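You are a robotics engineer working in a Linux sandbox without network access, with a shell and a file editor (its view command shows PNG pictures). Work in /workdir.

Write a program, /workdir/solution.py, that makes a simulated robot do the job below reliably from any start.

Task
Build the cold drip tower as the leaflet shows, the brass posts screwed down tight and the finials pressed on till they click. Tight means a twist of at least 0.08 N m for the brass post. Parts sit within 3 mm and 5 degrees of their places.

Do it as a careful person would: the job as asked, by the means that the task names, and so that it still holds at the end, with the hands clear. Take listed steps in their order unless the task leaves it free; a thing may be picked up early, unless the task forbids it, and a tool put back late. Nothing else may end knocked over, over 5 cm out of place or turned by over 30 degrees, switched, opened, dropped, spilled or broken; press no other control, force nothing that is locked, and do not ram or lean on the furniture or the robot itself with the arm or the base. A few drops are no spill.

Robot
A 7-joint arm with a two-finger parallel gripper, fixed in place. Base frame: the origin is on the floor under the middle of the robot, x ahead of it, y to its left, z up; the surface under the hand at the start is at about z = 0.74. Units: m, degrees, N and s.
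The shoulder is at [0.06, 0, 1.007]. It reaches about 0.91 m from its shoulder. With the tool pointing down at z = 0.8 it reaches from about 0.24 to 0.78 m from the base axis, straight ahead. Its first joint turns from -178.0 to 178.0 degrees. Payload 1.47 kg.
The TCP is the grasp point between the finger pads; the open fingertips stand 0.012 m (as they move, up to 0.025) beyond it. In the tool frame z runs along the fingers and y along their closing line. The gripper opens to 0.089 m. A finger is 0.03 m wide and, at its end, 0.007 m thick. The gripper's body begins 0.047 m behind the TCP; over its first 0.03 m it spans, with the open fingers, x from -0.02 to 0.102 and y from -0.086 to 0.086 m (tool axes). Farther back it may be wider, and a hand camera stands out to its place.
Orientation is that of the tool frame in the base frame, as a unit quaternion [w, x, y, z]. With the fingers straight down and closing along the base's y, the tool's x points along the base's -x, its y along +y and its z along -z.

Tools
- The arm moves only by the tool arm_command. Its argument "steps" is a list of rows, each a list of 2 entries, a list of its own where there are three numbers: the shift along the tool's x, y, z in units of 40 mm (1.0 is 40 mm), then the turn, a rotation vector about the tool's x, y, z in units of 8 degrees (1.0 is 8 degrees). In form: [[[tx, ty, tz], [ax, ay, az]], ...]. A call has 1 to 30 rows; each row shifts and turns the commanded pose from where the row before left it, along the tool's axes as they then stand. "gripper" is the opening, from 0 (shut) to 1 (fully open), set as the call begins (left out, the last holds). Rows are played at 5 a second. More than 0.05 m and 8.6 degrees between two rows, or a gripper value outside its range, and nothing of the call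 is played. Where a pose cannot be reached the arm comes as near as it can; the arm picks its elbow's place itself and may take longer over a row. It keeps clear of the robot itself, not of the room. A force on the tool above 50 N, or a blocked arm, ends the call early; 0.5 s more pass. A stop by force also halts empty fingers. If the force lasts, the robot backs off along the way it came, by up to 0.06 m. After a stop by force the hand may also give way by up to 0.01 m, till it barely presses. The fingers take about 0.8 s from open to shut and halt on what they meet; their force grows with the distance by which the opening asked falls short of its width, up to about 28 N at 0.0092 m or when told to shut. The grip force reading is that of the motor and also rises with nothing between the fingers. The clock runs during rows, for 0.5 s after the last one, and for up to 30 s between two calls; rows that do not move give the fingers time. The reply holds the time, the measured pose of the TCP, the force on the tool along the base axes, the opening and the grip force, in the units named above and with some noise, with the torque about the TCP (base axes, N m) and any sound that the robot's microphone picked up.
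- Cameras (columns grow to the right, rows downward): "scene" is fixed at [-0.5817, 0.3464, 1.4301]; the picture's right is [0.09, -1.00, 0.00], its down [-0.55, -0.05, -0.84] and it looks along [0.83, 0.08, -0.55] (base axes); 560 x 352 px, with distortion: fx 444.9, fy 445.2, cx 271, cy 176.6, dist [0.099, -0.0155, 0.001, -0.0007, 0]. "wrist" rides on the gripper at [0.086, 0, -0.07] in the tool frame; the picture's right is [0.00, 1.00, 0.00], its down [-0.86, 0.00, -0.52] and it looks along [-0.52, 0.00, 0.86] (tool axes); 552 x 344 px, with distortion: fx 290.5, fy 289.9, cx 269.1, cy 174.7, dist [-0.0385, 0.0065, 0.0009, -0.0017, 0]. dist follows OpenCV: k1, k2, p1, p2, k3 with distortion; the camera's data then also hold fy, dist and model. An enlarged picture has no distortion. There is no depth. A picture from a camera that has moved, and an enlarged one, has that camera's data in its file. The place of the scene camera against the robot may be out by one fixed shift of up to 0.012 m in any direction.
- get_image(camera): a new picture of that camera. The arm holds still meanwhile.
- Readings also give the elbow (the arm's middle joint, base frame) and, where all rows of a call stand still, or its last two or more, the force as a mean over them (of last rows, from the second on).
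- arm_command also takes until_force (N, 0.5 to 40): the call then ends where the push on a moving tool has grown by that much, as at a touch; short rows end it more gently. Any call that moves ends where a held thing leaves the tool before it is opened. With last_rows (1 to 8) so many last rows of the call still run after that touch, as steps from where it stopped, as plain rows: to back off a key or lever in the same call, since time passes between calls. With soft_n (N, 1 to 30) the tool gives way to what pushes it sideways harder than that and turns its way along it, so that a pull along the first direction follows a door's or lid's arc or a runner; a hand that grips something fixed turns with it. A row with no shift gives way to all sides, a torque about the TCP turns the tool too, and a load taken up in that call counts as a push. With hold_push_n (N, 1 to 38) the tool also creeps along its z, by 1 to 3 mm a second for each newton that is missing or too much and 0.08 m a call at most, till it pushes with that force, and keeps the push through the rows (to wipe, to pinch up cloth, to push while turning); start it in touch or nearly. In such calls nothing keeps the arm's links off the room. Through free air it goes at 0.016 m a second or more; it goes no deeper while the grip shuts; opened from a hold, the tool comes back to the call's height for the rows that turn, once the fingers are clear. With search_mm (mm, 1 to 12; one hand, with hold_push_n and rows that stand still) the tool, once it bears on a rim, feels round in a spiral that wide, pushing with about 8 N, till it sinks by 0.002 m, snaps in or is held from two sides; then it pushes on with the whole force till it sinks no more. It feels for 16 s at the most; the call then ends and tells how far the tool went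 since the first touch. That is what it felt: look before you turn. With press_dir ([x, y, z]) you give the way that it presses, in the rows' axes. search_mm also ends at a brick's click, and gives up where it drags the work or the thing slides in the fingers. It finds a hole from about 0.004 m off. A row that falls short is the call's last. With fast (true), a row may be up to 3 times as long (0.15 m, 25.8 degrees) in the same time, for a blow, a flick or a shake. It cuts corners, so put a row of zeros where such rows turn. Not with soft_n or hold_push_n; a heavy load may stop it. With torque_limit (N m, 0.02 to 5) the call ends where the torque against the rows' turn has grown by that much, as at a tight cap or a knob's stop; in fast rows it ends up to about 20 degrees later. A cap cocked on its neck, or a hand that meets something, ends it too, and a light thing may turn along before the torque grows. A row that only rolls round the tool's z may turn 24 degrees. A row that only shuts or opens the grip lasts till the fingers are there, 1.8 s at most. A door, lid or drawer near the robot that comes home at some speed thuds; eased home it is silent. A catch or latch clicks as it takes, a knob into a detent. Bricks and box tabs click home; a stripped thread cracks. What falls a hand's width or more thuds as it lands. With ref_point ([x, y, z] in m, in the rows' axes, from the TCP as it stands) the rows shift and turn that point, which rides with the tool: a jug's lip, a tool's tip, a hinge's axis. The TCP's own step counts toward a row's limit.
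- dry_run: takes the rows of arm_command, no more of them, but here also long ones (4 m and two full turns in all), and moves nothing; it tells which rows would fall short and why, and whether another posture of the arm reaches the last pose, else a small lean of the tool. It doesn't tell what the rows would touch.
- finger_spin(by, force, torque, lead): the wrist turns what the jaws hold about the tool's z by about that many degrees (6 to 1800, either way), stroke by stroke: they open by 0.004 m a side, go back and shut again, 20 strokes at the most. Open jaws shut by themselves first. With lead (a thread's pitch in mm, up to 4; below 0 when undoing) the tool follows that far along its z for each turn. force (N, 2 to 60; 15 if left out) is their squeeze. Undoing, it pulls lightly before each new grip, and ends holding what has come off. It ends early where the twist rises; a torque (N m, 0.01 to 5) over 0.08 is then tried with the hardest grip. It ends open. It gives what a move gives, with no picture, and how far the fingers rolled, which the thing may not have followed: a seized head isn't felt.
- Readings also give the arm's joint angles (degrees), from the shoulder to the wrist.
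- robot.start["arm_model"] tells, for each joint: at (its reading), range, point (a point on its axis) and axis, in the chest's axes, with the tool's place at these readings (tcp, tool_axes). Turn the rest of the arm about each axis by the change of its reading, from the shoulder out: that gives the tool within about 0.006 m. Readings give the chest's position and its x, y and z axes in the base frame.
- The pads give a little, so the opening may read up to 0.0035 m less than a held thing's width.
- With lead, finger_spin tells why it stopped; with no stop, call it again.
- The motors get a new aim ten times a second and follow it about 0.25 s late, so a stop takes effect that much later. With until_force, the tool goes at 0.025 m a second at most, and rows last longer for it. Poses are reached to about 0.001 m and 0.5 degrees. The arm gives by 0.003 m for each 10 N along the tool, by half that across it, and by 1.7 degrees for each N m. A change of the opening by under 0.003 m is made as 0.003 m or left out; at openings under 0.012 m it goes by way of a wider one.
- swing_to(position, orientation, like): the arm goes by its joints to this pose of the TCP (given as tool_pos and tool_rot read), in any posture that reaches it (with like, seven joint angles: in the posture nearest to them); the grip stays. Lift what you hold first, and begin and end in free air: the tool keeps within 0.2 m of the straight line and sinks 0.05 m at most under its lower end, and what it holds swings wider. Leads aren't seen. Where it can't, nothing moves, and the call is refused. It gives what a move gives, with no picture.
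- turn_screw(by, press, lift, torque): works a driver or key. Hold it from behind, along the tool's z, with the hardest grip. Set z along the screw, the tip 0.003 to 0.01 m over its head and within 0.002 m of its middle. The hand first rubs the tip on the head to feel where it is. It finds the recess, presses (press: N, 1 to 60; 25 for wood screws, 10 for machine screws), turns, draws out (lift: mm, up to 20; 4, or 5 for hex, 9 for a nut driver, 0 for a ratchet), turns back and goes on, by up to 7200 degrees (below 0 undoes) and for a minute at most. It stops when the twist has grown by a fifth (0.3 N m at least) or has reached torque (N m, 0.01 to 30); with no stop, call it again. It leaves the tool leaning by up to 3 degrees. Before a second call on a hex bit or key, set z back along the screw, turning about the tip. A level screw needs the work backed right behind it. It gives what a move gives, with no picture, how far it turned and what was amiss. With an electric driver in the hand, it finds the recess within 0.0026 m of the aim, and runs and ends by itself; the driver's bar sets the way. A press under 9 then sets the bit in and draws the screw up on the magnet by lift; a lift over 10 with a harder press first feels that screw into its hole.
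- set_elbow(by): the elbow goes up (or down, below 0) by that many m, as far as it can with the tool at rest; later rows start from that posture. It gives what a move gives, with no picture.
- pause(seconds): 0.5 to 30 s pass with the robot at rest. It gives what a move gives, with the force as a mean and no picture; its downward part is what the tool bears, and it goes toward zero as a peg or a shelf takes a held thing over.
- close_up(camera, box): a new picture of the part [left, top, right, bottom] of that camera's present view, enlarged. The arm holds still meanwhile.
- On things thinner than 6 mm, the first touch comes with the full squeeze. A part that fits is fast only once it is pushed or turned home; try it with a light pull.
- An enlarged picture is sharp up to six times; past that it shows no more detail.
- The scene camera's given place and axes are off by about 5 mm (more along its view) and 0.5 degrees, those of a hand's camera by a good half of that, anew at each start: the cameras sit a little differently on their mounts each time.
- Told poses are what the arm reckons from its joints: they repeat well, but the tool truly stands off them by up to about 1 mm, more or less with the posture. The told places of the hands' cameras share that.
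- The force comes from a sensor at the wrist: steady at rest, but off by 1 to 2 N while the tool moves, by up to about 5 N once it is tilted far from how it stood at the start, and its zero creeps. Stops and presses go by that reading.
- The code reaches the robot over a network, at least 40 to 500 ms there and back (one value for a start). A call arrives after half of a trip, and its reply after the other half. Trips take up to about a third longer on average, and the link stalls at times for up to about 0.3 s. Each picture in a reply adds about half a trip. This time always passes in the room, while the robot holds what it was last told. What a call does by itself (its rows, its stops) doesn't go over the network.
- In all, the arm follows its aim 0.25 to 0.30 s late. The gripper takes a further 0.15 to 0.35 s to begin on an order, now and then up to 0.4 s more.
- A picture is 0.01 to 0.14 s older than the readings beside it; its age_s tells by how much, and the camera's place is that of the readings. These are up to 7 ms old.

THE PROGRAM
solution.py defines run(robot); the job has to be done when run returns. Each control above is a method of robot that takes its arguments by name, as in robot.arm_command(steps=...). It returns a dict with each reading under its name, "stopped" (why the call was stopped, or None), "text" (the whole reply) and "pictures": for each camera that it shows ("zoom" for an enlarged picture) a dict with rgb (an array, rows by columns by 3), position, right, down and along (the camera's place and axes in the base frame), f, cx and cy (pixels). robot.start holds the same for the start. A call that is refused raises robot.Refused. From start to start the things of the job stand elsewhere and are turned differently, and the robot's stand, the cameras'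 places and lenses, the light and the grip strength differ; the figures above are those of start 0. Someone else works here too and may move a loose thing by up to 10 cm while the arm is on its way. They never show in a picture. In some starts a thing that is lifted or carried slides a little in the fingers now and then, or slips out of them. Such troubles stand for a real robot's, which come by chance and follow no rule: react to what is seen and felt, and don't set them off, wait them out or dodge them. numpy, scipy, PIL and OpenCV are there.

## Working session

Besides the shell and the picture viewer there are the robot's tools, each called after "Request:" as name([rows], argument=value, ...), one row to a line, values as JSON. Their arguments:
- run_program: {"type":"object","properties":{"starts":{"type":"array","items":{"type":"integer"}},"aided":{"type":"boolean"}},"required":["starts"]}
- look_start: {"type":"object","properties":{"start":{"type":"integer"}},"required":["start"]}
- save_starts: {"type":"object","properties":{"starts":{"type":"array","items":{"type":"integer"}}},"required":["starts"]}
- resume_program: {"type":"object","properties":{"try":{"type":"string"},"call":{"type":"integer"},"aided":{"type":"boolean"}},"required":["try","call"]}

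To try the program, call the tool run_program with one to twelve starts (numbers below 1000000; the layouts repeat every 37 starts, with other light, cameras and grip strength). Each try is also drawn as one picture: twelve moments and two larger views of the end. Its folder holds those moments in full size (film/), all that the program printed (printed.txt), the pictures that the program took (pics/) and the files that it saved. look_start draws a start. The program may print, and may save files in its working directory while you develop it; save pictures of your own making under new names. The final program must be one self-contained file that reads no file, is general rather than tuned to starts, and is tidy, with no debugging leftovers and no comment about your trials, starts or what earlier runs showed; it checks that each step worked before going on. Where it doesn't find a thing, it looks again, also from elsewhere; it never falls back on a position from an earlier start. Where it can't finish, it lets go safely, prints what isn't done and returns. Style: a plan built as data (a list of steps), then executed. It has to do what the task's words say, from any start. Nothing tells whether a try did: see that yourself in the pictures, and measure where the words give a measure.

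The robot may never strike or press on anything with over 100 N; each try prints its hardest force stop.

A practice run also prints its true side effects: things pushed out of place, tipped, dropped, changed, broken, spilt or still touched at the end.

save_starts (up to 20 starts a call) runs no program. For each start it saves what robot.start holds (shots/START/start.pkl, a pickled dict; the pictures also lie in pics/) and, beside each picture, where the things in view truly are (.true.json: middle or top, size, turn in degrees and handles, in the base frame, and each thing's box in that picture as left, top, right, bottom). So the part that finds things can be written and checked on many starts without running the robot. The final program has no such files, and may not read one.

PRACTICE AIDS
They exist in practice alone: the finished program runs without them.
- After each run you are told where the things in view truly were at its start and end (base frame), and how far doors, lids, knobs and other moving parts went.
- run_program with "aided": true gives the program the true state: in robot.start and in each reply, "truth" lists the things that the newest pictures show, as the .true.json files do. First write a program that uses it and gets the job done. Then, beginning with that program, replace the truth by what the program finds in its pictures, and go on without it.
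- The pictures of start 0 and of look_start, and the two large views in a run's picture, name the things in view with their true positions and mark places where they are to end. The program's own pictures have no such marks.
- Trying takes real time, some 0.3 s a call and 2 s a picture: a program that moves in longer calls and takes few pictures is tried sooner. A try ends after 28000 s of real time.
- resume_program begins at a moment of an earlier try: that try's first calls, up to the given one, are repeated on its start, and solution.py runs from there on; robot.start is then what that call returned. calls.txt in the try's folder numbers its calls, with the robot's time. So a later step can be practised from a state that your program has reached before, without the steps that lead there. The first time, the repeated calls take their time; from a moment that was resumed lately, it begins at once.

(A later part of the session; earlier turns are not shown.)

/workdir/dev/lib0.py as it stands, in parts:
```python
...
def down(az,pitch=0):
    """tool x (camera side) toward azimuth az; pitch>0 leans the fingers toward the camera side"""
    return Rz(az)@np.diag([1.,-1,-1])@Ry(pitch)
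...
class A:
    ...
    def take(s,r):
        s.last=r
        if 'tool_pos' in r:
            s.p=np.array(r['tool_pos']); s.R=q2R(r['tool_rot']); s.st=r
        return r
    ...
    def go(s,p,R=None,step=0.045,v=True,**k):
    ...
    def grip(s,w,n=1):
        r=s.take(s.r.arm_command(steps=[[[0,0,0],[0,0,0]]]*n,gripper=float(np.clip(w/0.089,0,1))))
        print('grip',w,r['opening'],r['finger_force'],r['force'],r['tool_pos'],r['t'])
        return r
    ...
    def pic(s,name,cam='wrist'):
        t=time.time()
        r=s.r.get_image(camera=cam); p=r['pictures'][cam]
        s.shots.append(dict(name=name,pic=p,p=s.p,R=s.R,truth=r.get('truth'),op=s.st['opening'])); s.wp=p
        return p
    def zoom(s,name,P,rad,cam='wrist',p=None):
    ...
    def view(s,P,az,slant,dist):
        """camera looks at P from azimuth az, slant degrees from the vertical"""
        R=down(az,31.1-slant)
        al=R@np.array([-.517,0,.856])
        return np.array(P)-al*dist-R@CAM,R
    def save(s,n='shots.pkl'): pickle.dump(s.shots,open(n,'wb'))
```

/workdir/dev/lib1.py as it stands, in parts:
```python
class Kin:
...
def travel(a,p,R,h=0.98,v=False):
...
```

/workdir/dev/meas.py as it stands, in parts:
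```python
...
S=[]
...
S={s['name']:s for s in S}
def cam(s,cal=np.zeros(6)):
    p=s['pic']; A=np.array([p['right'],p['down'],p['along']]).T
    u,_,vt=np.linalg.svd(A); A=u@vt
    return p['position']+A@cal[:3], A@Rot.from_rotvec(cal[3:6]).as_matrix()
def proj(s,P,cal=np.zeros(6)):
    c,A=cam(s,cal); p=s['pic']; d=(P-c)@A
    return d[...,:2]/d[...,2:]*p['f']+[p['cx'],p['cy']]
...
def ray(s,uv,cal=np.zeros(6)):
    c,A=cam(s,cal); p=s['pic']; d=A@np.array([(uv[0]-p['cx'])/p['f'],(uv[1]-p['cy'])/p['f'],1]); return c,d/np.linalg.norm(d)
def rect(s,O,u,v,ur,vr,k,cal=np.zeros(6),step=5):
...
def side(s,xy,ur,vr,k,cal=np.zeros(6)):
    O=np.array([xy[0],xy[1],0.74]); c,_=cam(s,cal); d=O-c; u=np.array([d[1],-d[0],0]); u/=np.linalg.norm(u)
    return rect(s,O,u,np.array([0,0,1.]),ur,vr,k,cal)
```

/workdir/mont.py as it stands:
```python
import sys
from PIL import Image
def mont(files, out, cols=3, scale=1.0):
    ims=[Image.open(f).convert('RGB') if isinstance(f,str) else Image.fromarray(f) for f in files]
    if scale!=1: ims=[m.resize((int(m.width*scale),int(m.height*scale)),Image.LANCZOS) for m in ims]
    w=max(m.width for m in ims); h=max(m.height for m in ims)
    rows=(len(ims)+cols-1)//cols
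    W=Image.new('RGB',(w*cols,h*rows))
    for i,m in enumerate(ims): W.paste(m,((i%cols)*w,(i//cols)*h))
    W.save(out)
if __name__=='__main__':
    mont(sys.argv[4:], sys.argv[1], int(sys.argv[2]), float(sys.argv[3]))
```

View /tmp/a.png

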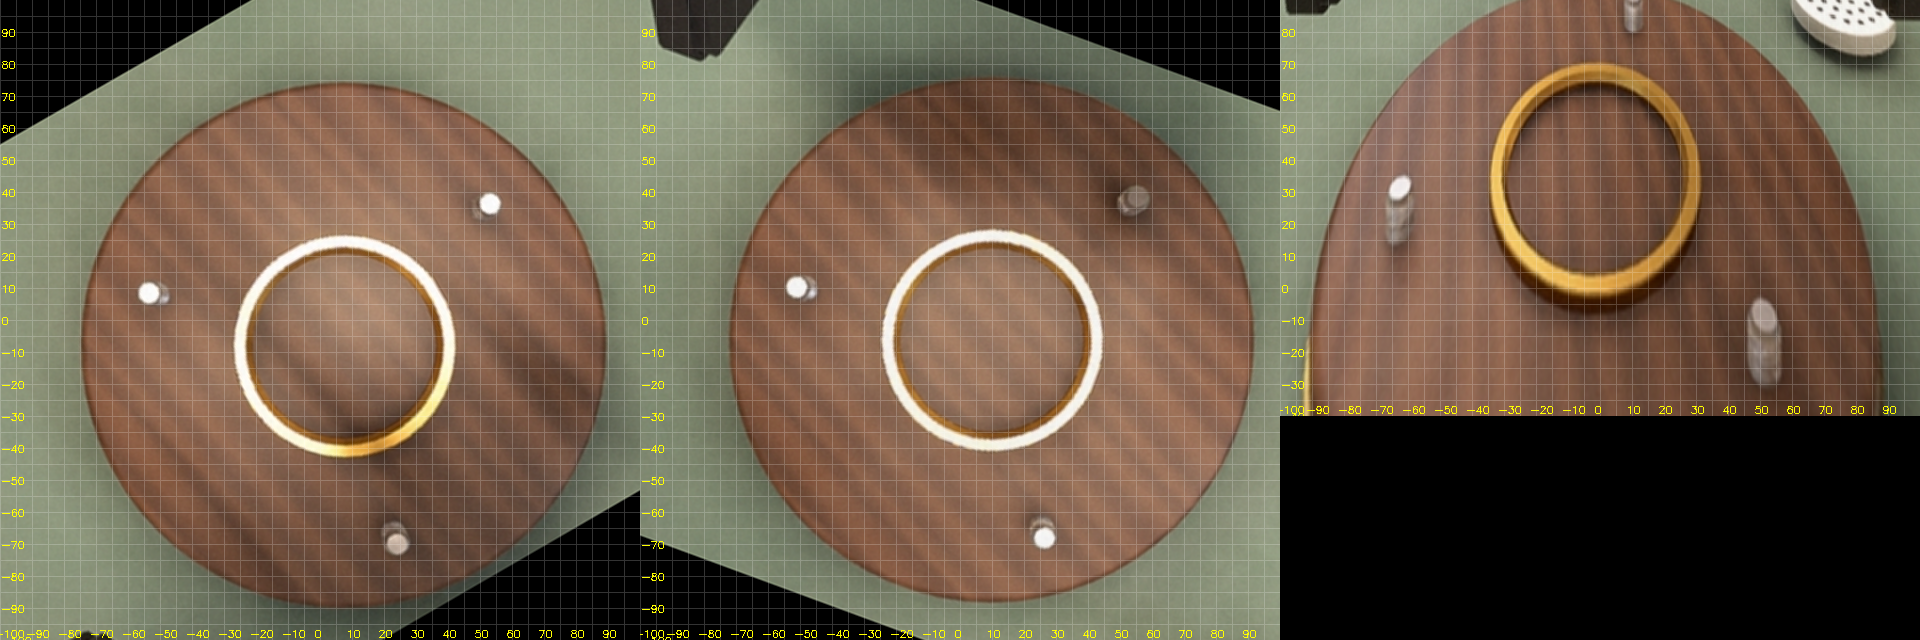

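```bash
cd /workdir; cat >> dev/meas.py <<'EOF'
def circ(c,r,n=60,a0=0,a1=360):
    a=np.radians(np.linspace(a0,a1,n,endpoint=False)); return np.array(c)+r*np.c_[np.cos(a),np.sin(a),0*a], np.c_[-np.sin(a),np.cos(a),0*a]
def find(s,P,T,cal,rng):
    if 'f' not in s: s['f']=cv2.GaussianBlur(s['pic']['rgb'].astype(np.float32),(0,0),0.7)
    uv=proj(s,P,cal); t=proj(s,P+T*1e-4,cal)-uv; t/=np.linalg.norm(t,axis=1,keepdims=True); n=np.c_[t[:,1],-t[:,0]]
    k=np.arange(-rng-1,rng+1.01,0.25); q=(uv[:,None]+k[None,:,None]*n[:,None]).astype(np.float32)
    I=cv2.remap(s['f'],q[...,0],q[...,1],cv2.INTER_CUBIC,borderMode=cv2.BORDER_REPLICATE)
    g=np.linalg.norm(I[:,4:]-I[:,:-4],axis=2); k=k[2:-2]
    pk=np.zeros_like(g); pk[:,1:-1]=g[:,1:-1]*(g[:,1:-1]>=g[:,2:])*(g[:,1:-1]>=g[:,:-2])
    j=np.argmax(pk*np.exp(-0.5*(k/rng)**2),1).clip(1,len(k)-2); i=np.arange(len(j))
    a,b,c=g[i,j-1],g[i,j],g[i,j+1]; off=k[j]+0.125*(a-c)/np.minimum(a-2*b+c,-1e-6)
    return uv+n*off[:,None],n,pk[i,j]>5
def solve(items,x0,rngs=(5,3,2,1.5,1.5)):
    """items: list of (shot, fn(x)->(P,T,cal))"""
    x=np.array(x0,float)
    for rng in rngs:
        M=[find(s,*fn(x),rng) for s,fn in items]
        def res(x):
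            o=[]
            for (s,fn),(q,n,ok) in zip(items,M):
                P,T,cal=fn(x); o.append(((proj(s,P,cal)-q)*n).sum(1)[ok])
            return np.concatenate(o)
        r=least_squares(res,x,loss='cauchy',f_scale=rng/4,x_scale=1e-3); x=r.x
    return x,res(x),M
EOF
cat > /tmp/t.py <<'EOF'
import sys; sys.path.insert(0,'/workdir/dev')
from meas import *
names=[n for n in S if n.startswith('basez')]
# x: cal6, cx,cy, ring r,z, yaw, stud R, stud z, stud r, outer r,z, ring inner r
x0=[0]*6+[0.3542,0.3675,0.034,0.768,np.radians(44.5),0.061,0.777,0.003,0.082,0.763,0.0305]
def mk(n,kind,i=0):
    c,_=cam(S[n]); az=np.degrees(np.arctan2(c[1]-0.3675,c[0]-0.354)); top=n.endswith('_0')
    def f(x):
        if kind=='ring': P,T=circ([x[6],x[7],x[9]],x[8],80)
        if kind=='stud': a=x[10]+i*2*np.pi/3; P,T=circ([x[6]+x[11]*np.cos(a),x[7]+x[11]*np.sin(a),x[12]],x[13],16)
        if kind=='out': P,T=circ([x[6],x[7],x[15]],x[14],80,*((0,360) if top else (az+100,az+260)))
        if kind=='in': P,T=circ([x[6],x[7],x[9]],x[16],60)
        return P,T,x[:6]
    return S[n],f
it=[mk(n,k) for n in names for k in ['ring','out']]
x,r,M=solve(it,x0,(7,5,3,2)); print(x*1000,np.median(np.abs(r)))
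it+=[mk(n,'stud',i) for n in names for i in range(3)]+[mk(n,'in') for n in names]
x,r,M=solve(it,x,(4,3,2,1.5,1.5)); print(x*1000,np.median(np.abs(r)),np.degrees(x[3:6]))
np.save('/tmp/cal0.npy',x[:6])
for n in names:
    sub=[(s,(lambda d,f=f:f(np.r_[x[:6],x[6]+d[0],x[7]+d[1],x[8:]]))) for s,f in it if s is S[n]]
    d,r,_=solve(sub,[0,0],(1.5,1.5)); print(n,d*1000,np.median(np.abs(r)))
cal=x[:6]
def tri(ns):
    A=np.zeros((3,3));b=np.zeros(3)
    for n,uv in ns:
        c,d=ray(S[n],uv,cal); Q=np.eye(3)-np.outer(d,d); A+=Q;b+=Q@c
    return np.linalg.solve(A,b)
T={t['name']:t['centre'] for t in S[names[0]]['truth']}
L=[('sieve_100_55',T['steel sieve'],(-35,35),(-20,65)),('flask_100_55',T['amber flask'],(-35,35),(-20,90)),('brew_100_55',T['brew cylinder'],(-35,35),(-20,90)),('water_130_55',T['water cylinder'],(-35,35),(-20,90)),
('spreader_100_65',T['china spreader'],(-35,35),(-15,35)),('valve_-40_65',T['drip valve'],(-35,35),(-10,60)),('lid_-100_65',T['walnut lid'],(-35,35),(-15,45)),('cup_100_55',[0.1398,0.3885],(-35,35),(-20,60))]
mont([side(S[n],c,u,v,7,cal) for n,c,u,v in L],'/tmp/a.png',4,1)
print(tri([('cup_-100_55',(318,243)),('cup_0_10',(296,247)),('cup_100_55',(217,266))]))
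EOF
python3 /tmp/t.py
```

```text
[      3.1777       0.5431      28.1022       5.483       -6.6013      11.0969     352.6718     368.78        30.4438     769.0609 -216103.3019   30632.5807     777.           3.          74.3132
     762.3621      30.5   ] 0.22676724822189154
[       2.4485        0.68         42.1283        6.6486       -4.0575        7.8016      352.2129      369.1674       28.6015      768.6828   127816.1369    84194.0015 -2306637.5557       11.5477
       69.9         762.2725       28.6096] 0.22560800070995207 [ 0.3809 -0.2325  0.447 ]
basez_120_0 [ 0.1131 -0.0574] 0.20472737817862174
basez_120_40 [-0.1828  0.0601] 0.2027960997357
basez_60_40 [-0.0576 -0.0145] 0.1921327244043065
basez_0_40 [ 0.0658 -0.0261] 0.17696859078455685
basez_-60_40 [ 0.1303 -0.047 ] 0.13566568583936695
basez_-110_40 [0.109  0.5437] 0.09814985591767669
basez_-110_0 [-0.1158 -0.0944] 0.22137406584335362
[0.1379 0.3953 0.7722]
```

View /tmp/a.png

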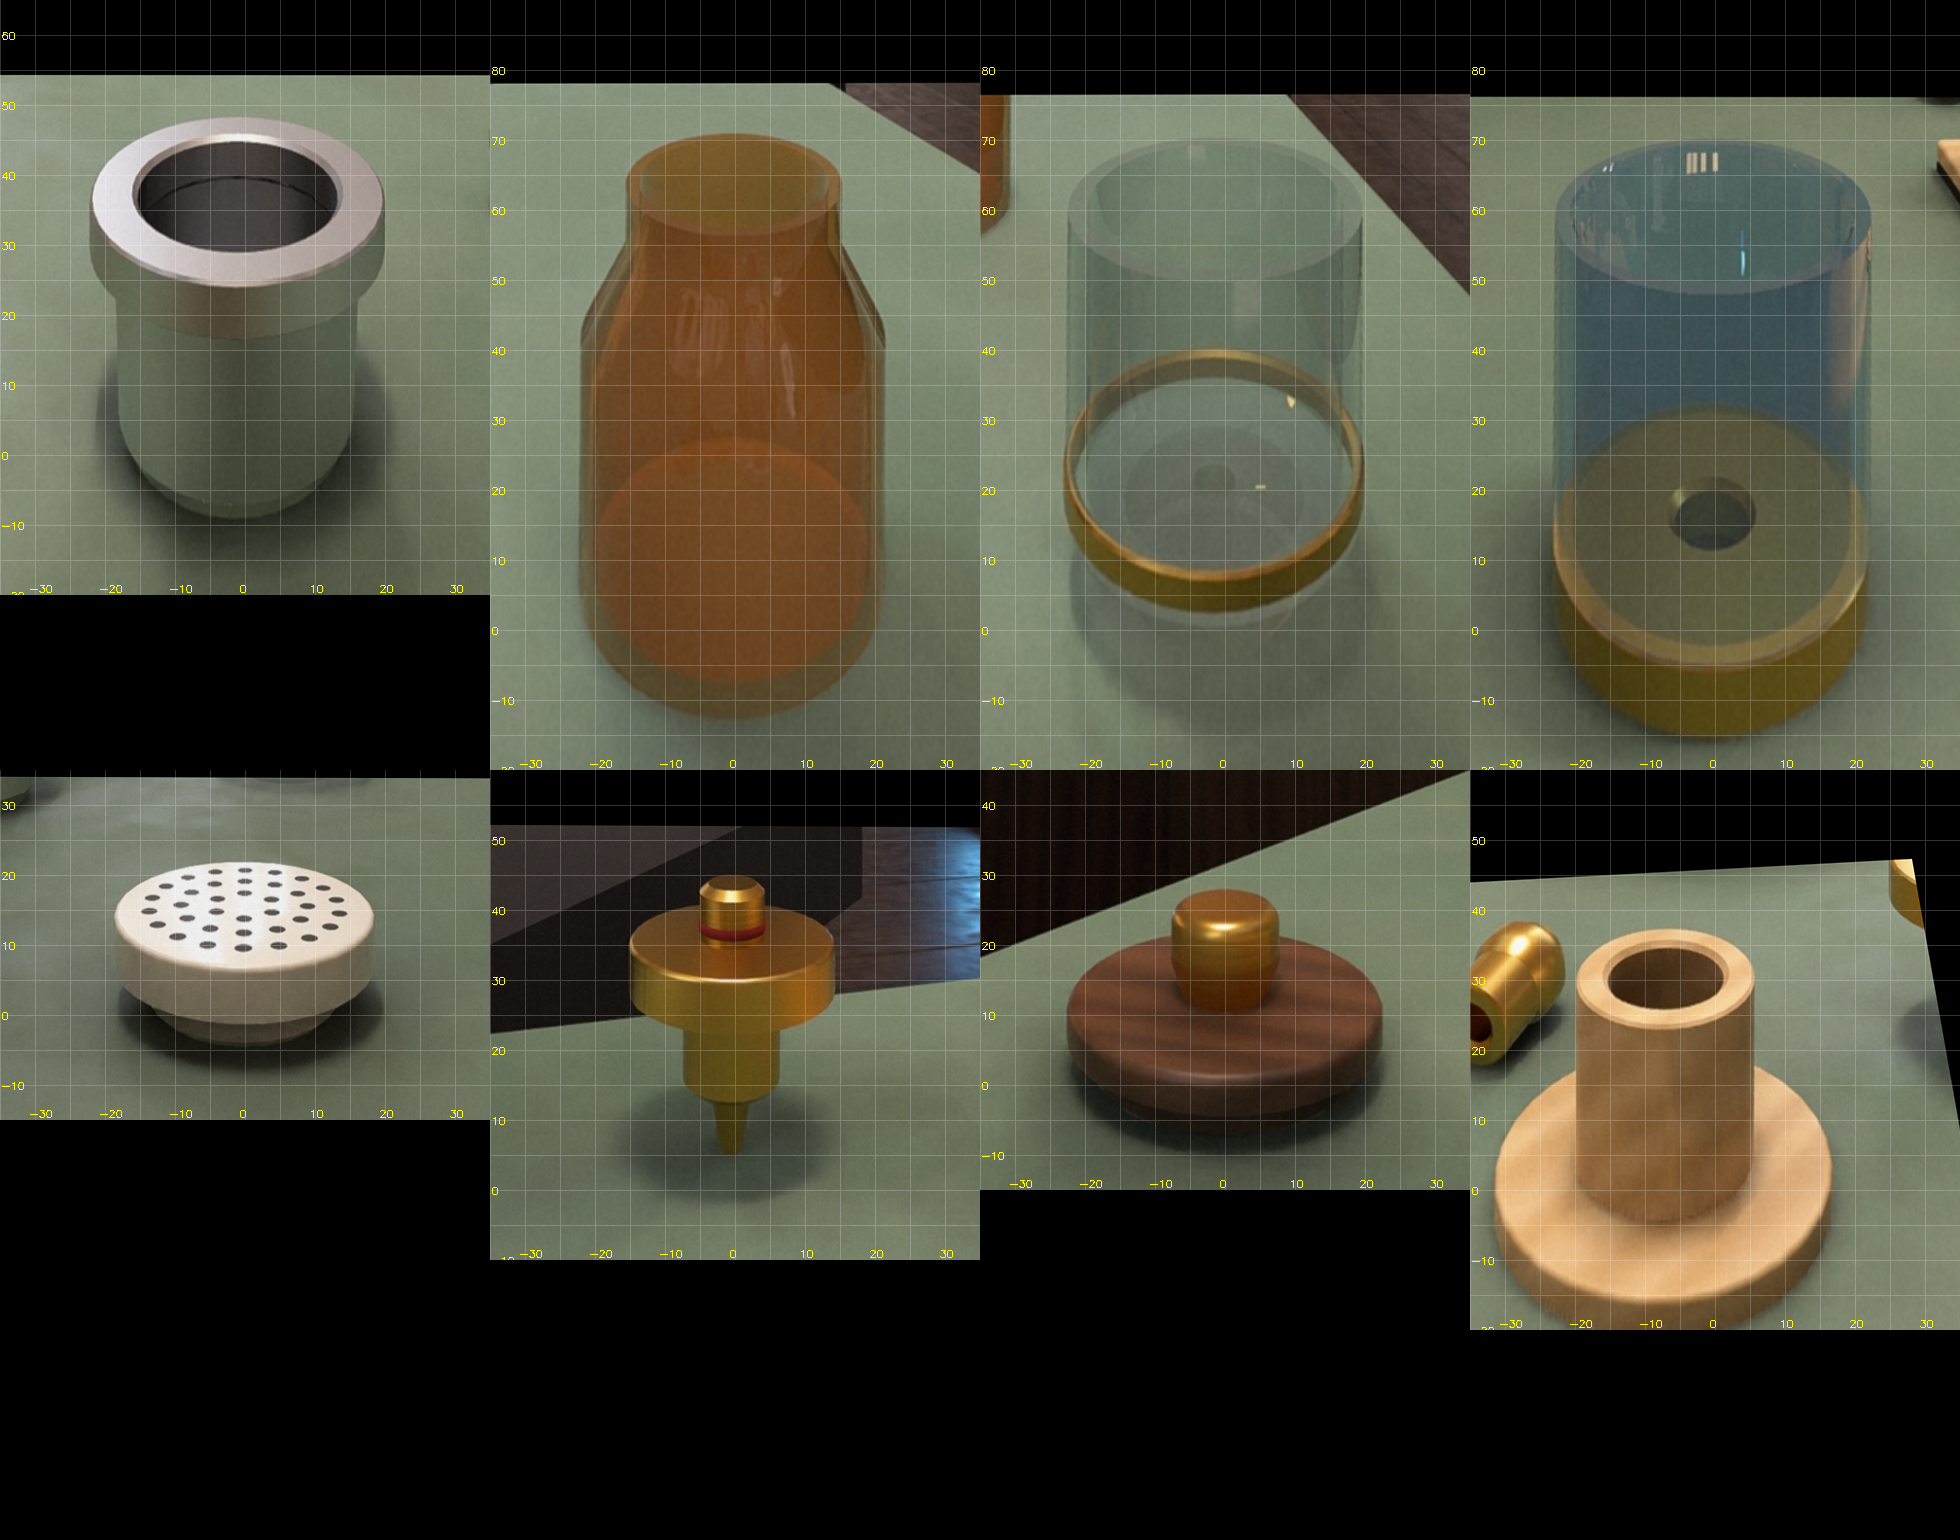

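```bash
cd /workdir; cat > /tmp/t.py <<'EOF'
import sys; sys.path.insert(0,'/workdir/dev')
from meas import *
names=[n for n in S if n.startswith('basez')]
x0=[0]*6+[0.3525,0.369,0.0345,0.768,np.radians(44.0),0.062,0.778,0.003,0.083,0.762,0.031]
def mk(n,kind,i=0):
    c,_=cam(S[n]); az=np.degrees(np.arctan2(c[1]-0.3675,c[0]-0.354)); top=n.endswith('_0')
    def f(x):
        if kind=='ring': P,T=circ([x[6],x[7],x[9]],x[8],80)
        if kind=='stud': a=x[10]+i*2*np.pi/3; P,T=circ([x[6]+x[11]*np.cos(a),x[7]+x[11]*np.sin(a),x[12]],x[13],16)
        if kind=='out': P,T=circ([x[6],x[7],x[15]],x[14],80,*((0,360) if top else (az+100,az+260)))
        if kind=='in': P,T=circ([x[6],x[7],x[9]],x[16],60)
        return P,T,np.r_[x[:2],-0.003,x[3:6]]
    return S[n],f
import meas
ls=meas.least_squares
def ls2(res,x,**k):
    xx=x.copy(); return ls(lambda y:np.r_[res(y),(y-xx)*50],x,**k)
meas.least_squares=ls2
it=[mk(n,k) for n in names for k in ['ring','out']]
x,r,M=solve(it,x0,(7,5,3,2)); print(x*1000,np.median(np.abs(r)))
it+=[mk(n,'stud',i) for n in names for i in range(3)]+[mk(n,'in') for n in names]
x,r,M=solve(it,x,(4,3,2,1.5,1.5)); print(x*1000,np.median(np.abs(r)),np.degrees(x[3:6]))
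x[2]=-0.003
np.save('/tmp/cal0.npy',x[:6])
for n in names:
    sub=[(s,(lambda d,f=f:f(np.r_[x[:6],x[6]+d[0],x[7]+d[1],x[8:]]))) for s,f in it if s is S[n]]
    d,r,_=solve(sub,[0,0],(1.5,1.5)); print(n,d*1000,np.median(np.abs(r)))
cal=x[:6]
def tri(ns):
    A=np.zeros((3,3));b=np.zeros(3)
    for n,uv in ns:
        c,d=ray(S[n],uv,cal); Q=np.eye(3)-np.outer(d,d); A+=Q;b+=Q@c
    return np.linalg.solve(A,b)
T={t['name']:t['centre'] for t in S[names[0]]['truth']}
cup=tri([('cup_-100_55',(318,243)),('cup_0_10',(296,247)),('cup_100_55',(217,266))]); print(cup)
a=x[10]+2*np.pi/3; stud=x[6:8]+x[11]*np.array([np.cos(a),np.sin(a)])
L=[('sieve_100_55',T['steel sieve'],(-35,35),(-20,65)),('flask_100_55',T['amber flask'],(-35,35),(-20,90)),('brew_100_55',T['brew cylinder'],(-35,35),(-25,90)),('water_130_55',T['water cylinder'],(-35,35),(-25,90)),
('spreader_100_65',T['china spreader'],(-35,35),(-15,35)),('valve_-40_65',T['drip valve'],(-35,35),(-10,60)),('lid_-100_65',T['walnut lid'],(-35,35),(-15,45)),('cup_100_55',cup,(-35,35),(-25,60))]
mont([side(S[n],c,u,v,7,cal) for n,c,u,v in L],'/tmp/a.png',4,1)
X,Y=np.array([1.,0,0]),np.array([0,1.,0])
ims=[side(S['stud_-100_65'],stud,(-20,20),(10,50),12,cal),side(S['pin_-150_60'],(0.103,0.632),(-20,20),(85,130),12,cal),side(S['bpin_150_60'],(0.144,0.683),(-20,20),(100,145),12,cal),
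 rect(S['finial_0_10'],np.array([0.188,0.425,0.7505]),Rot.from_euler('z',-46,degrees=True).apply(X),Rot.from_euler('z',-46,degrees=True).apply(Y),(-20,20),(-20,20),12,cal),
 rect(S['walnut_-130_5'],np.array([0.57,0.306,0.752]),Rot.from_euler('z',-31,degrees=True).apply(X),Rot.from_euler('z',-31,degrees=True).apply(Y),(-80,80),(-80,80),3,cal),
 rect(S['maple_160_35'],np.array([0.764,0.1,0.752]),Rot.from_euler('z',-36,degrees=True).apply(X),Rot.from_euler('z',-36,degrees=True).apply(Y),(-80,80),(-80,80),3,cal),
 rect(S['rack_-100_40'],np.array([0.158,0.588,0.752]),Rot.from_euler('z',-39,degrees=True).apply(X),Rot.from_euler('z',-39,degrees=True).apply(Y),(-110,110),(-110,110),2.2,cal),
 rect(S['rack_100_40'],np.array([0.158,0.588,0.752]),Rot.from_euler('z',-39,degrees=True).apply(X),Rot.from_euler('z',-39,degrees=True).apply(Y),(-110,110),(-110,110),2.2,cal)]
mont(ims,'/tmp/b.png',4,1)
print(tri([('peg_-150_55',((165/0.72),(922-756)/0.72)),('peg_150_55',((598-403)/0.72,(930-756)/0.72))]))
EOF
python3 /tmp/t.py
```

```text
[  4.8441   0.697    0.       5.3845 -11.4448  18.2228 353.6659 367.8997  34.5367 769.7302 767.9449  62.     778.       3.      84.2389 762.151   31.    ] 0.229449750303391
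[  4.4368  -0.417    0.       1.5195  -9.9181  16.3312 353.656  367.9249  34.4968 769.8728 759.1797  61.6244 777.1673   2.9797  84.1616 762.3525  30.8829] 0.26015020768881697 [ 0.0871 -0.5683  0.9357]
basez_120_0 [0.3392 0.0434] 0.22728224748297635
basez_120_40 [-0.4181 -0.0404] 0.18734049659523452
basez_60_40 [-0.2813 -0.1092] 0.18830064550268788
basez_0_40 [0.0662 0.0124] 0.15377561079593516
basez_-60_40 [ 0.1252 -0.1293] 0.14340635659939724
basez_-110_40 [0.1806 0.2414] 0.14705710527495286
basez_-110_0 [-0.2751  0.0006] 0.2266280937423049
[0.1385 0.3929 0.7767]
[0.1165 0.5379 0.7606]
```

View /tmp/a.png

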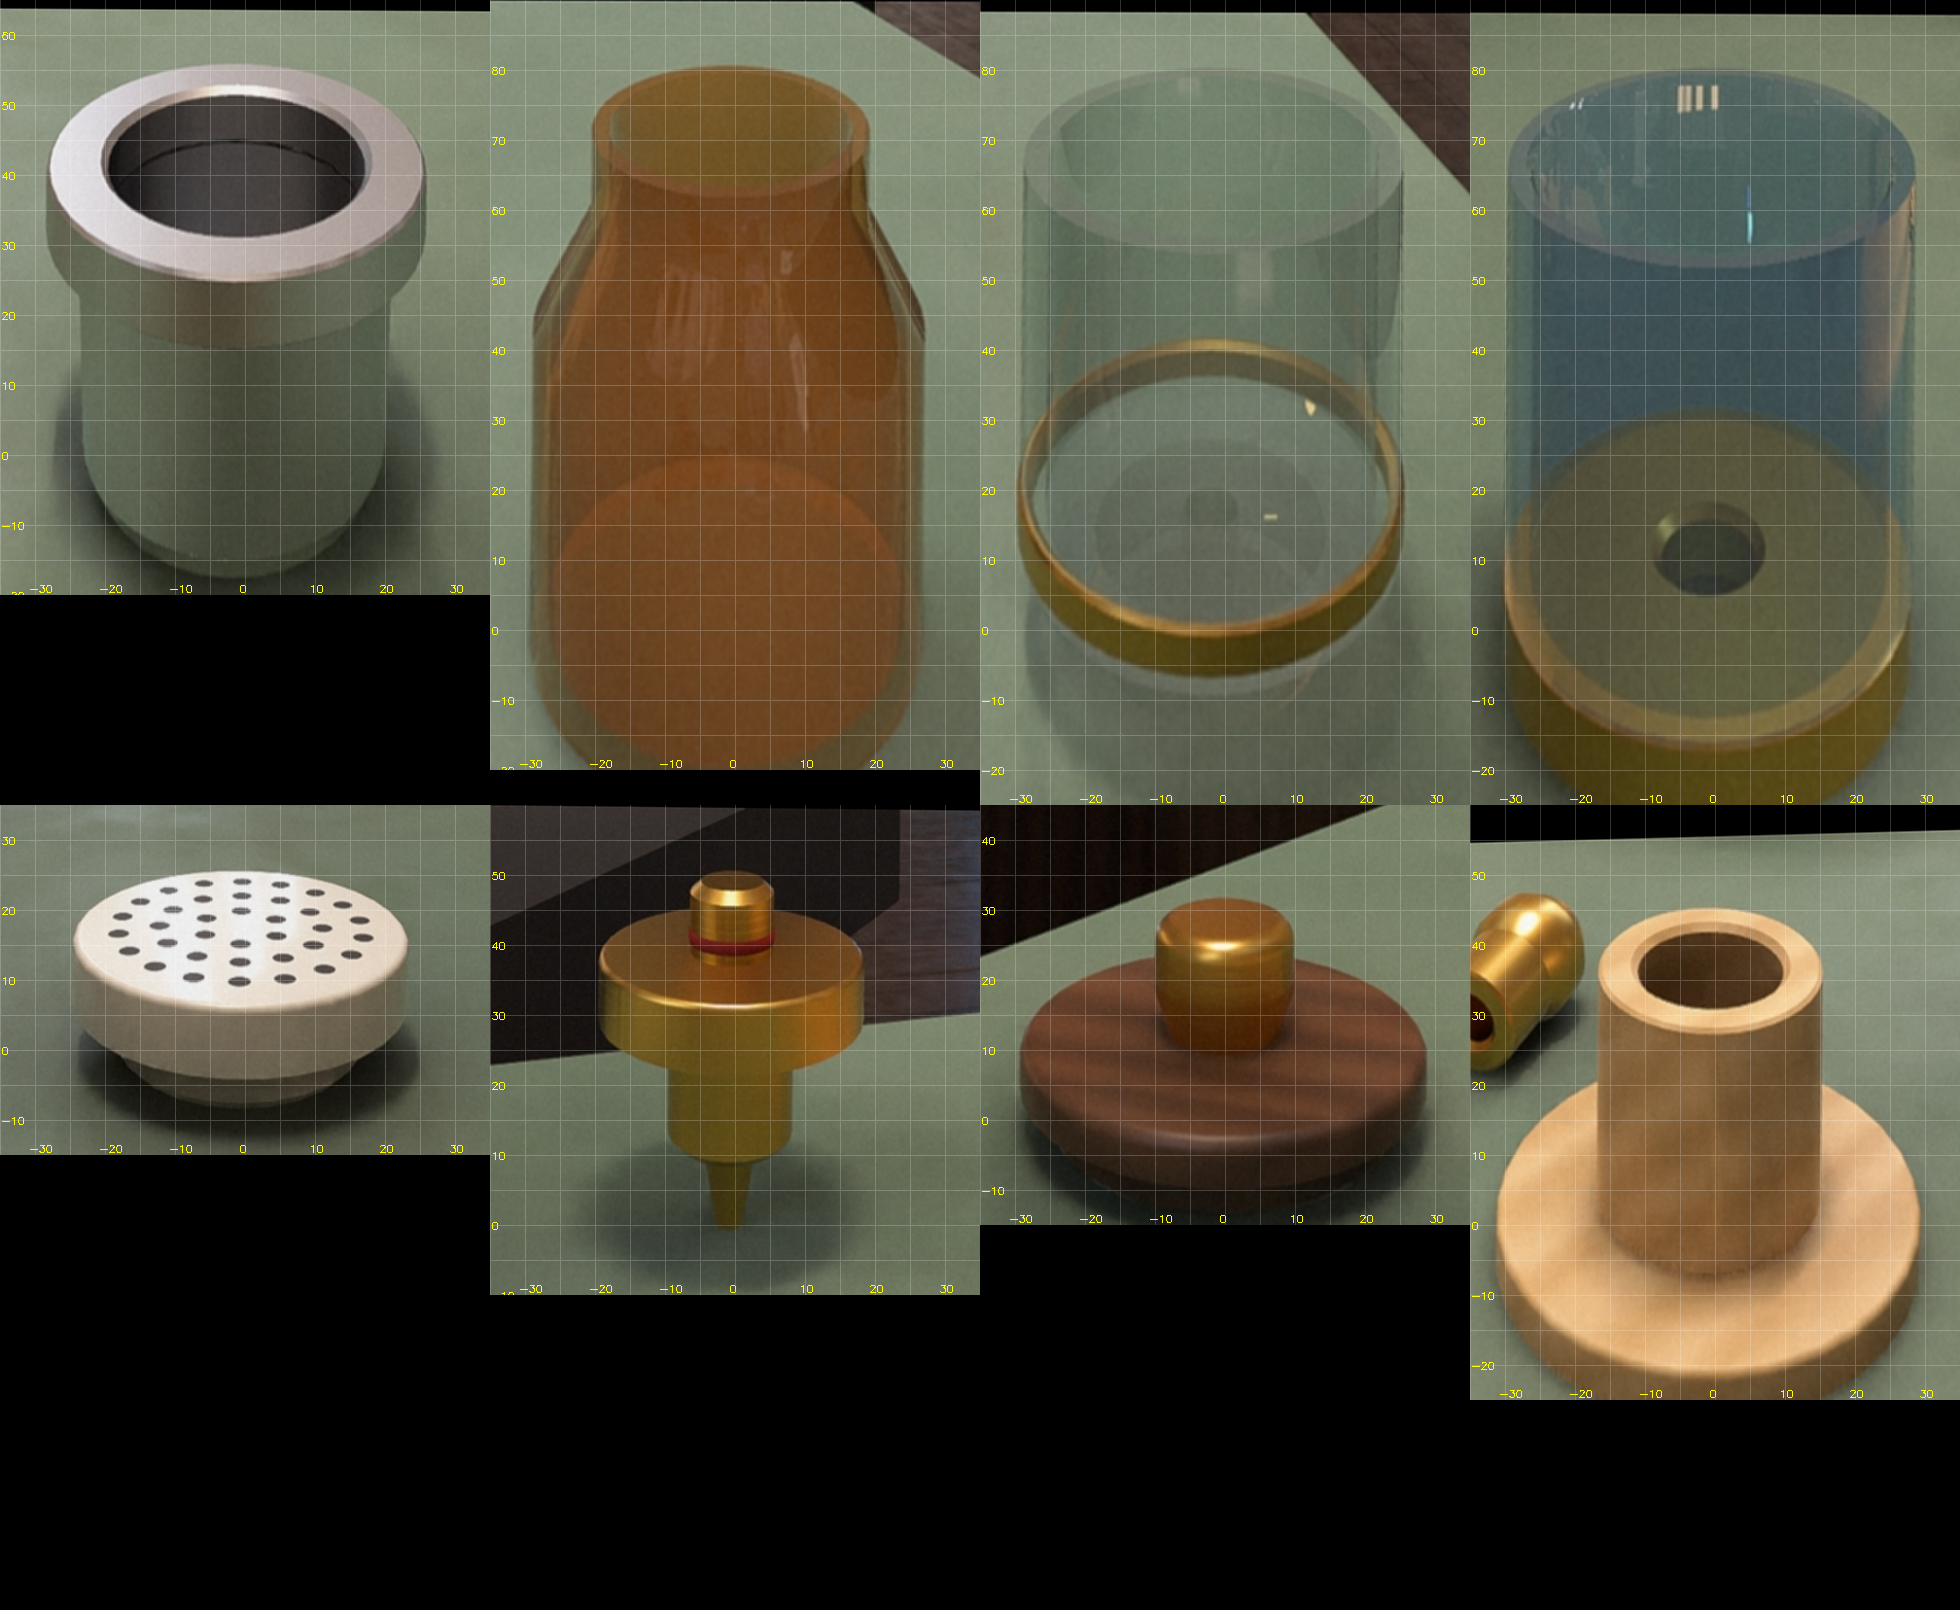

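View /tmp/b.png

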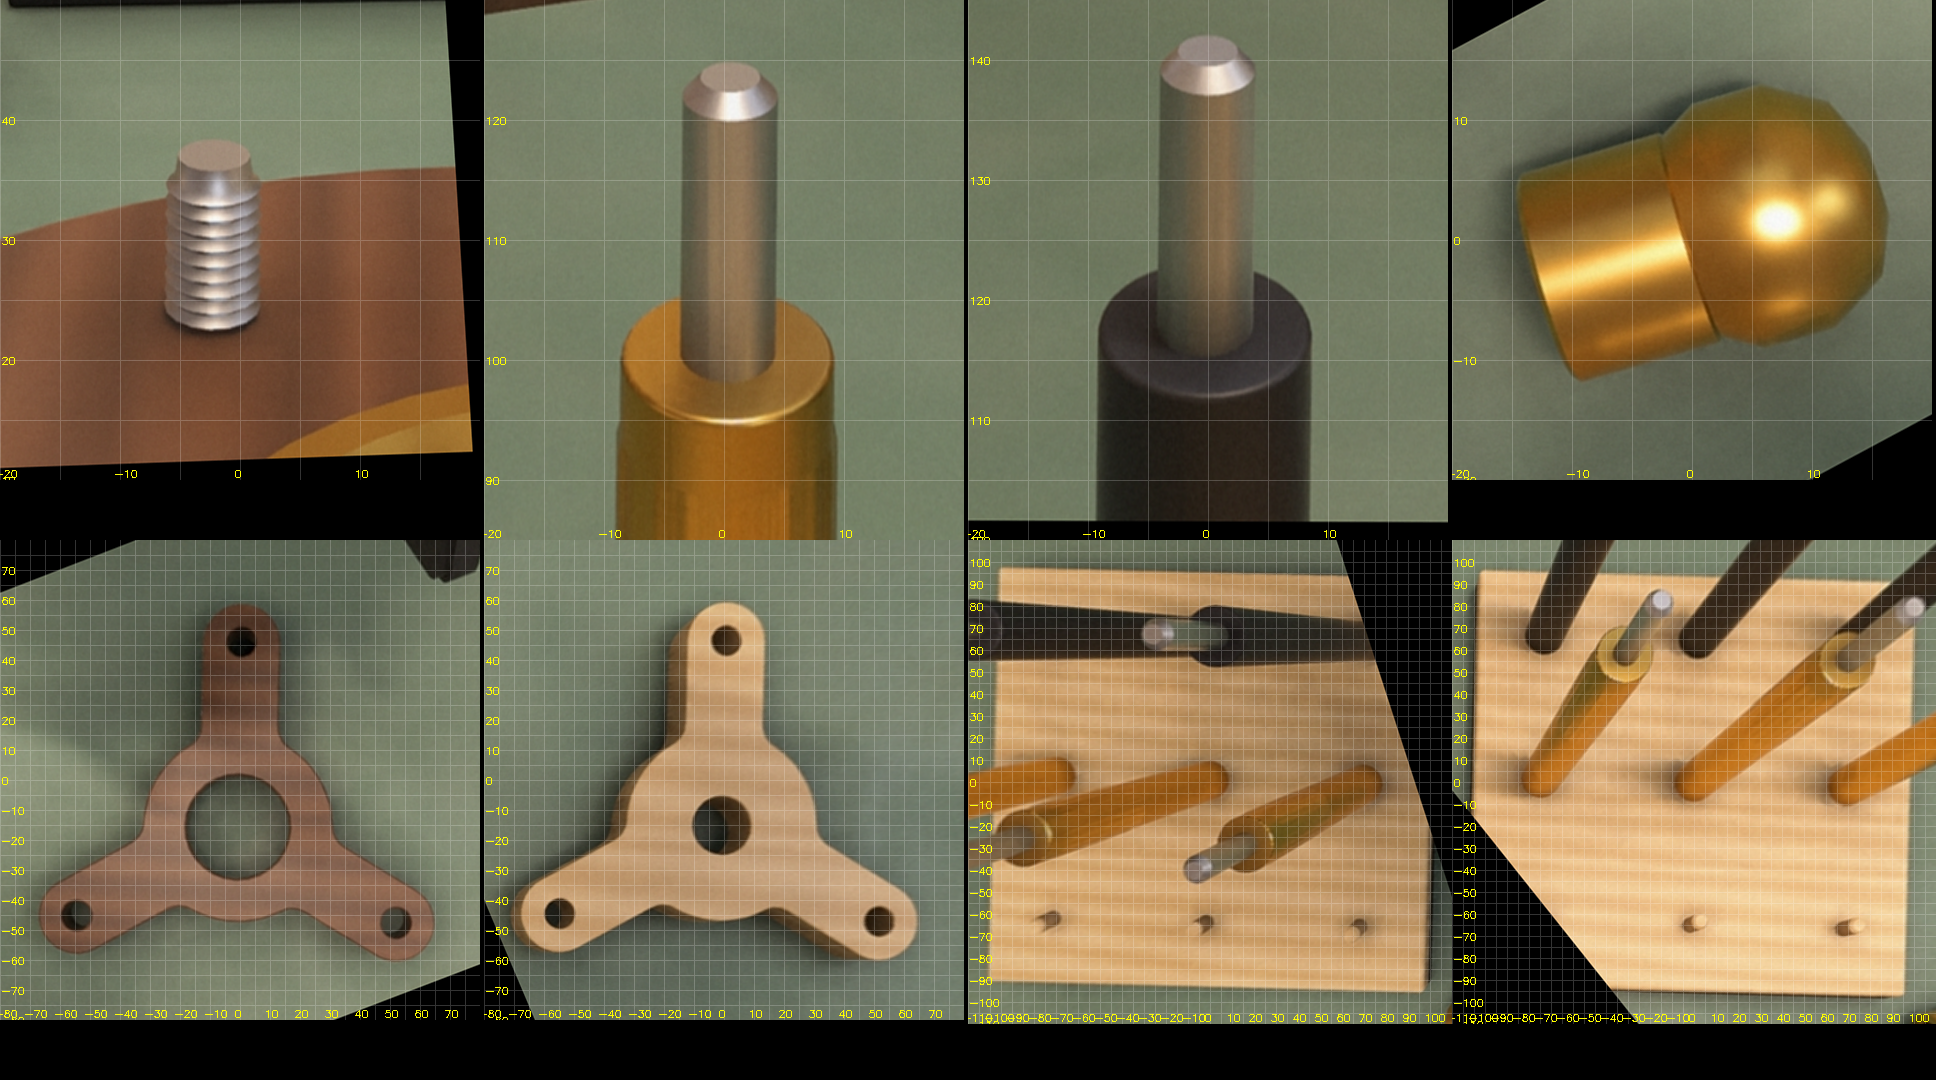

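```bash
cd /workdir; cat >> dev/lib1.py <<'EOF'
Z=[[0,0,0],[0,0,0]]
def show(tag,r):
    skip=('stopped','text','truth','pictures','tool_rot','chest position','chest axes','elbow',"joints allow a turn about the tool's z of")
    print(tag,r['stopped'],{k:v for k,v in r.items() if k not in skip})
def cmd(a,tag,**k):
    r=a.take(a.r.arm_command(**k)); show(tag,r); return r
def fine(a,p,R=None):
    R=a.R if R is None else R
    a.go(p,R,v=False); a.take(a.r.pause(seconds=0.5)); a.go(p,R,v=False); a.take(a.r.pause(seconds=0.5))
def lower(a,d,f,tag='lower',step=0.003):
    n=int(np.ceil(d/step)); return cmd(a,tag,steps=[[(a.R.T@[0,0,-d/n/0.04]).tolist(),[0,0,0]]]*n,until_force=f)
def truth(a,name):
    r=a.r.get_image(camera='scene'); print('  truth',[(t['name'],t['centre'],t['yaw'],t['tilt']) for t in r['truth'] if name in t['name']])
EOF
cat > dev/e3.py <<'EOF'
def run(robot):
    a=A(robot); a.kin=Kin(robot.start)
    B=np.array([0.3537,0.3679,0.764]); b=51
    try:
        for i,(az,sl,d,off) in enumerate([(120,31.1,0.25,(0,0)),(60,31.1,0.35,(0.12,0)),(0,31.1,0.22,(-0.05,0)),(-60,31.1,0.35,(-0.12,0.0)),(-120,31.1,0.25,(0.07,0)),(-150,5,0.22,(-0.05,0)),(150,55,0.25,(0.05,0))]):
            p,R=a.view(B,b+az,sl,d); p=p+R[:,1]*off[0]; travel(a,p,R); a.take(robot.pause(seconds=0.5)); a.zoom(f'cal{i}',B,0.09)
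        for w in (0.089,0.05,0.02,0.0):
            travel(a,[0.26,0.48,0.78],down(0),h=0.9) if w==0.089 else a.go([0.26,0.48,0.78],v=False)
            a.grip(w,5); lower(a,0.035,3); show('p',a.take(robot.pause(seconds=1)))
        a.go(a.p+[0,0,0.05],v=False); a.grip(0.04,4)
        P=np.array([0.158,0.588,0.84])
        travel(a,P+[0,0,0.06],down(-39-90+360)); fine(a,P); a.zoom('pre',P-[0,0,0.03],0.06); a.grip(0,5); a.zoom('grip',P-[0,0,0.03],0.06)
        a.go(P+[0,0,0.02],step=0.005); a.go(P+[0,0,0.13]); a.pic('held');a.zoom('heldz',a.p-[0,0,0.035],0.05); truth(a,'brass post')
        an=np.radians(44.5+120); St=B+0.062*np.array([np.cos(an),np.sin(an),0])
        travel(a,St+[0,0,0.088+0.04],down(150)); fine(a,St+[0,0,0.088+0.02]); a.zoom('over',St+[0,0,0.015],0.025); print(St)
        lower(a,0.025,5); show('p',a.take(robot.pause(seconds=1))); a.zoom('on',St+[0,0,0.015],0.025); truth(a,'brass post')
        r=cmd(a,'search',steps=[Z]*5,hold_push_n=8,search_mm=3); print(r['text']); a.zoom('on2',St+[0,0,0.015],0.025); truth(a,'brass post')
        for i in range(3):
            r=a.take(robot.finger_spin(by=1800,lead=1.25,torque=0.12,force=20)); show('spin',r); a.zoom(f'spin{i}',St+[0,0,0.015],0.025); truth(a,'brass post')
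            if i==0: print(r['text'])
    finally:
        a.save()
EOF
cat dev/lib0.py dev/lib1.py dev/e3.py > solution.py
```

```text
(no output)
```

Request:
run_program(starts=[0], aided=true)

```text
start 0: the program ran to its end; ended at 214 s after 91 calls; force stops 0; side effects: none; picture: runs/006_start0/film.png
truly, at the start (base frame, m): black post middle [0.144, 0.683, 0.816], turned -39.0 degrees; black post middle [0.199, 0.639, 0.816], turned -39.0 degrees; black post middle [0.253, 0.595, 0.816], turned -39.0 degrees; walnut yoke middle [0.57, 0.306, 0.746], turned -31.0 degrees; maple yoke middle [0.764, 0.1, 0.746], turned -36.0 degrees; amber flask middle [0.562, 0.065, 0.776], turned -99.0 degrees; brew cylinder middle [0.412, 0.129, 0.774], turned 85.0 degrees; steel sieve middle [0.443, 0.232, 0.761], turned 5.0 degrees; china spreader middle [0.293, 0.231, 0.748], turned -95.0 degrees; drip valve middle [0.174, 0.32, 0.764], turned 13.0 degrees; water cylinder middle [-0.033, 0.657, 0.774], turned -159.0 degrees; walnut lid middle [0.005, 0.508, 0.754], turned -109.0 degrees; brass post middle [0.103, 0.632, 0.807], turned -39.0 degrees; brass finial middle [0.209, 0.763, 0.75], turned -90.0 degrees; brass post middle [0.158, 0.588, 0.807], turned -39.0 degrees; brass finial middle [0.188, 0.425, 0.75], turned -136.0 degrees
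truly, at the end (base frame, m): black post middle [0.144, 0.683, 0.816], turned -39.0 degrees; black post middle [0.199, 0.639, 0.816], turned -39.0 degrees; black post middle [0.253, 0.595, 0.816], turned -39.0 degrees; walnut yoke middle [0.57, 0.306, 0.746], turned -31.0 degrees; maple yoke middle [0.764, 0.1, 0.746], turned -36.0 degrees; amber flask middle [0.562, 0.065, 0.776], turned -99.0 degrees; brew cylinder middle [0.412, 0.129, 0.774], turned 85.0 degrees; steel sieve middle [0.443, 0.232, 0.761], turned 5.0 degrees; china spreader middle [0.293, 0.231, 0.748], turned -95.0 degrees; drip valve middle [0.174, 0.32, 0.764], turned 13.0 degrees; water cylinder middle [-0.033, 0.657, 0.774], turned -159.0 degrees; walnut lid middle [0.005, 0.508, 0.754], turned -109.0 degrees; brass post middle [0.103, 0.632, 0.807], turned -39.0 degrees; brass finial middle [0.209, 0.763, 0.75], turned -90.0 degrees; brass post middle [0.293, 0.383, 0.82], turned -117.0 degrees; brass finial middle [0.188, 0.425, 0.75], turned -136.0 degrees
-2.2, 0.8]
mean force: [-1.07, -1.85, 5.97]
ft_torque: [0.0, -0.07, -0.02]
opening: 0.018
finger_force: 27.6
joint angles: [62.8, 4.9, -4.2, 131.2, 0.8, 43.6, -92.3]
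elbow: [0.099, 0.067, 1.2941]
joints allow a turn about the tool's z of: [270.0, -80.0]
the tool went since the first touch: [-0.001, -0.0017, -0.0002]
chest position: [-0.0001, -0.0002, 1.0069]
chest axes: [[1.0, 0.0, 0.0001], [0.0, 1.0, 0.0001], [-0.0001, -0.0001, 1.0]]
stopped in row 5: it sank and bears again, or is held from two sides; the commanded pose is now the measured one
  truth [('brass post', [0.103, 0.632, 0.807], -39.0, 0), ('brass post', [0.293, 0.383, 0.823], -121.0, 0)]
spin the twist at the wrist rose to the torque asked for {'t': 188.0, 'tool_pos': [0.293, 0.3828, 0.8519], 'force': [0.0, -0.1, -0.3], 'mean force': [-0.05, 0.05, -0.24], 'ft_torque': [0.01, 0.0, 0.0], 'opening': 0.0281, 'finger_force': 0.1, 'joint angles': [38.3, 5.1, 20.5, 132.2, -2.8, 41.9, 29.5], 'fingers rolled': 1074.0, 'strokes': 8}
  truth [('brass post', [0.103, 0.632, 0.807], -39.0, 0), ('brass post', [0.293, 0.383, 0.82], -112.0, 0)]
t: 188.0
tool_pos: [0.293, 0.3828, 0.8519]
tool_rot: [-0.007, 0.963, 0.269, 0.008]
force: [0.0, -0.1, -0.3]
mean force: [-0.05, 0.05, -0.24]
ft_torque: [0.01, 0.0, 0.0]
opening: 0.0281
finger_force: 0.1
joint angles: [38.3, 5.1, 20.5, 132.2, -2.8, 41.9, 29.5]
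elbow: [0.1071, 0.0609, 1.2939]
chest position: [-0.0, -0.0001, 1.0069]
chest axes: [[1.0, 0.0, 0.0], [0.0, 1.0, 0.0], [0.0, 0.0, 1.0]]
fingers rolled: 1074.0
strokes: 8
stopped: the twist at the wrist rose to the torque asked for
spin the twist at the wrist rose to the torque asked for {'t': 200.6, 'tool_pos': [0.293, 0.3829, 0.8519], 'force': [-0.2, -0.1, 0.0], 'mean force': [-0.22, 0.0, -0.11], 'ft_torque': [0.02, -0.03, -0.01], 'opening': 0.0281, 'finger_force': 0.1, 'joint angles': [38.4, 5.2, 20.5, 132.1, -3.1, 42.0, 32.5], 'fingers rolled': 1.0, 'strokes': 2}
  truth [('brass post', [0.103, 0.632, 0.807], -39.0, 0), ('brass post', [0.293, 0.383, 0.82], -117.0, 0)]
spin the twist at the wrist rose to the torque asked for {'t': 213.2, 'tool_pos': [0.2928, 0.3829, 0.8519], 'force': [-0.3, -0.5, -0.2], 'mean force': [-0.21, -0.37, -0.18], 'ft_torque': [0.08, -0.04, 0.0], 'opening': 0.0281, 'finger_force': 0.1, 'joint angles': [38.5, 5.2, 20.5, 132.0, -3.4, 42.2, 35.7], 'fingers rolled': 1.0, 'strokes': 2}
  truth [('brass post', [0.103, 0.632, 0.807], -39.0, 0), ('brass post', [0.293, 0.383, 0.82], -117.0, 0)]
```

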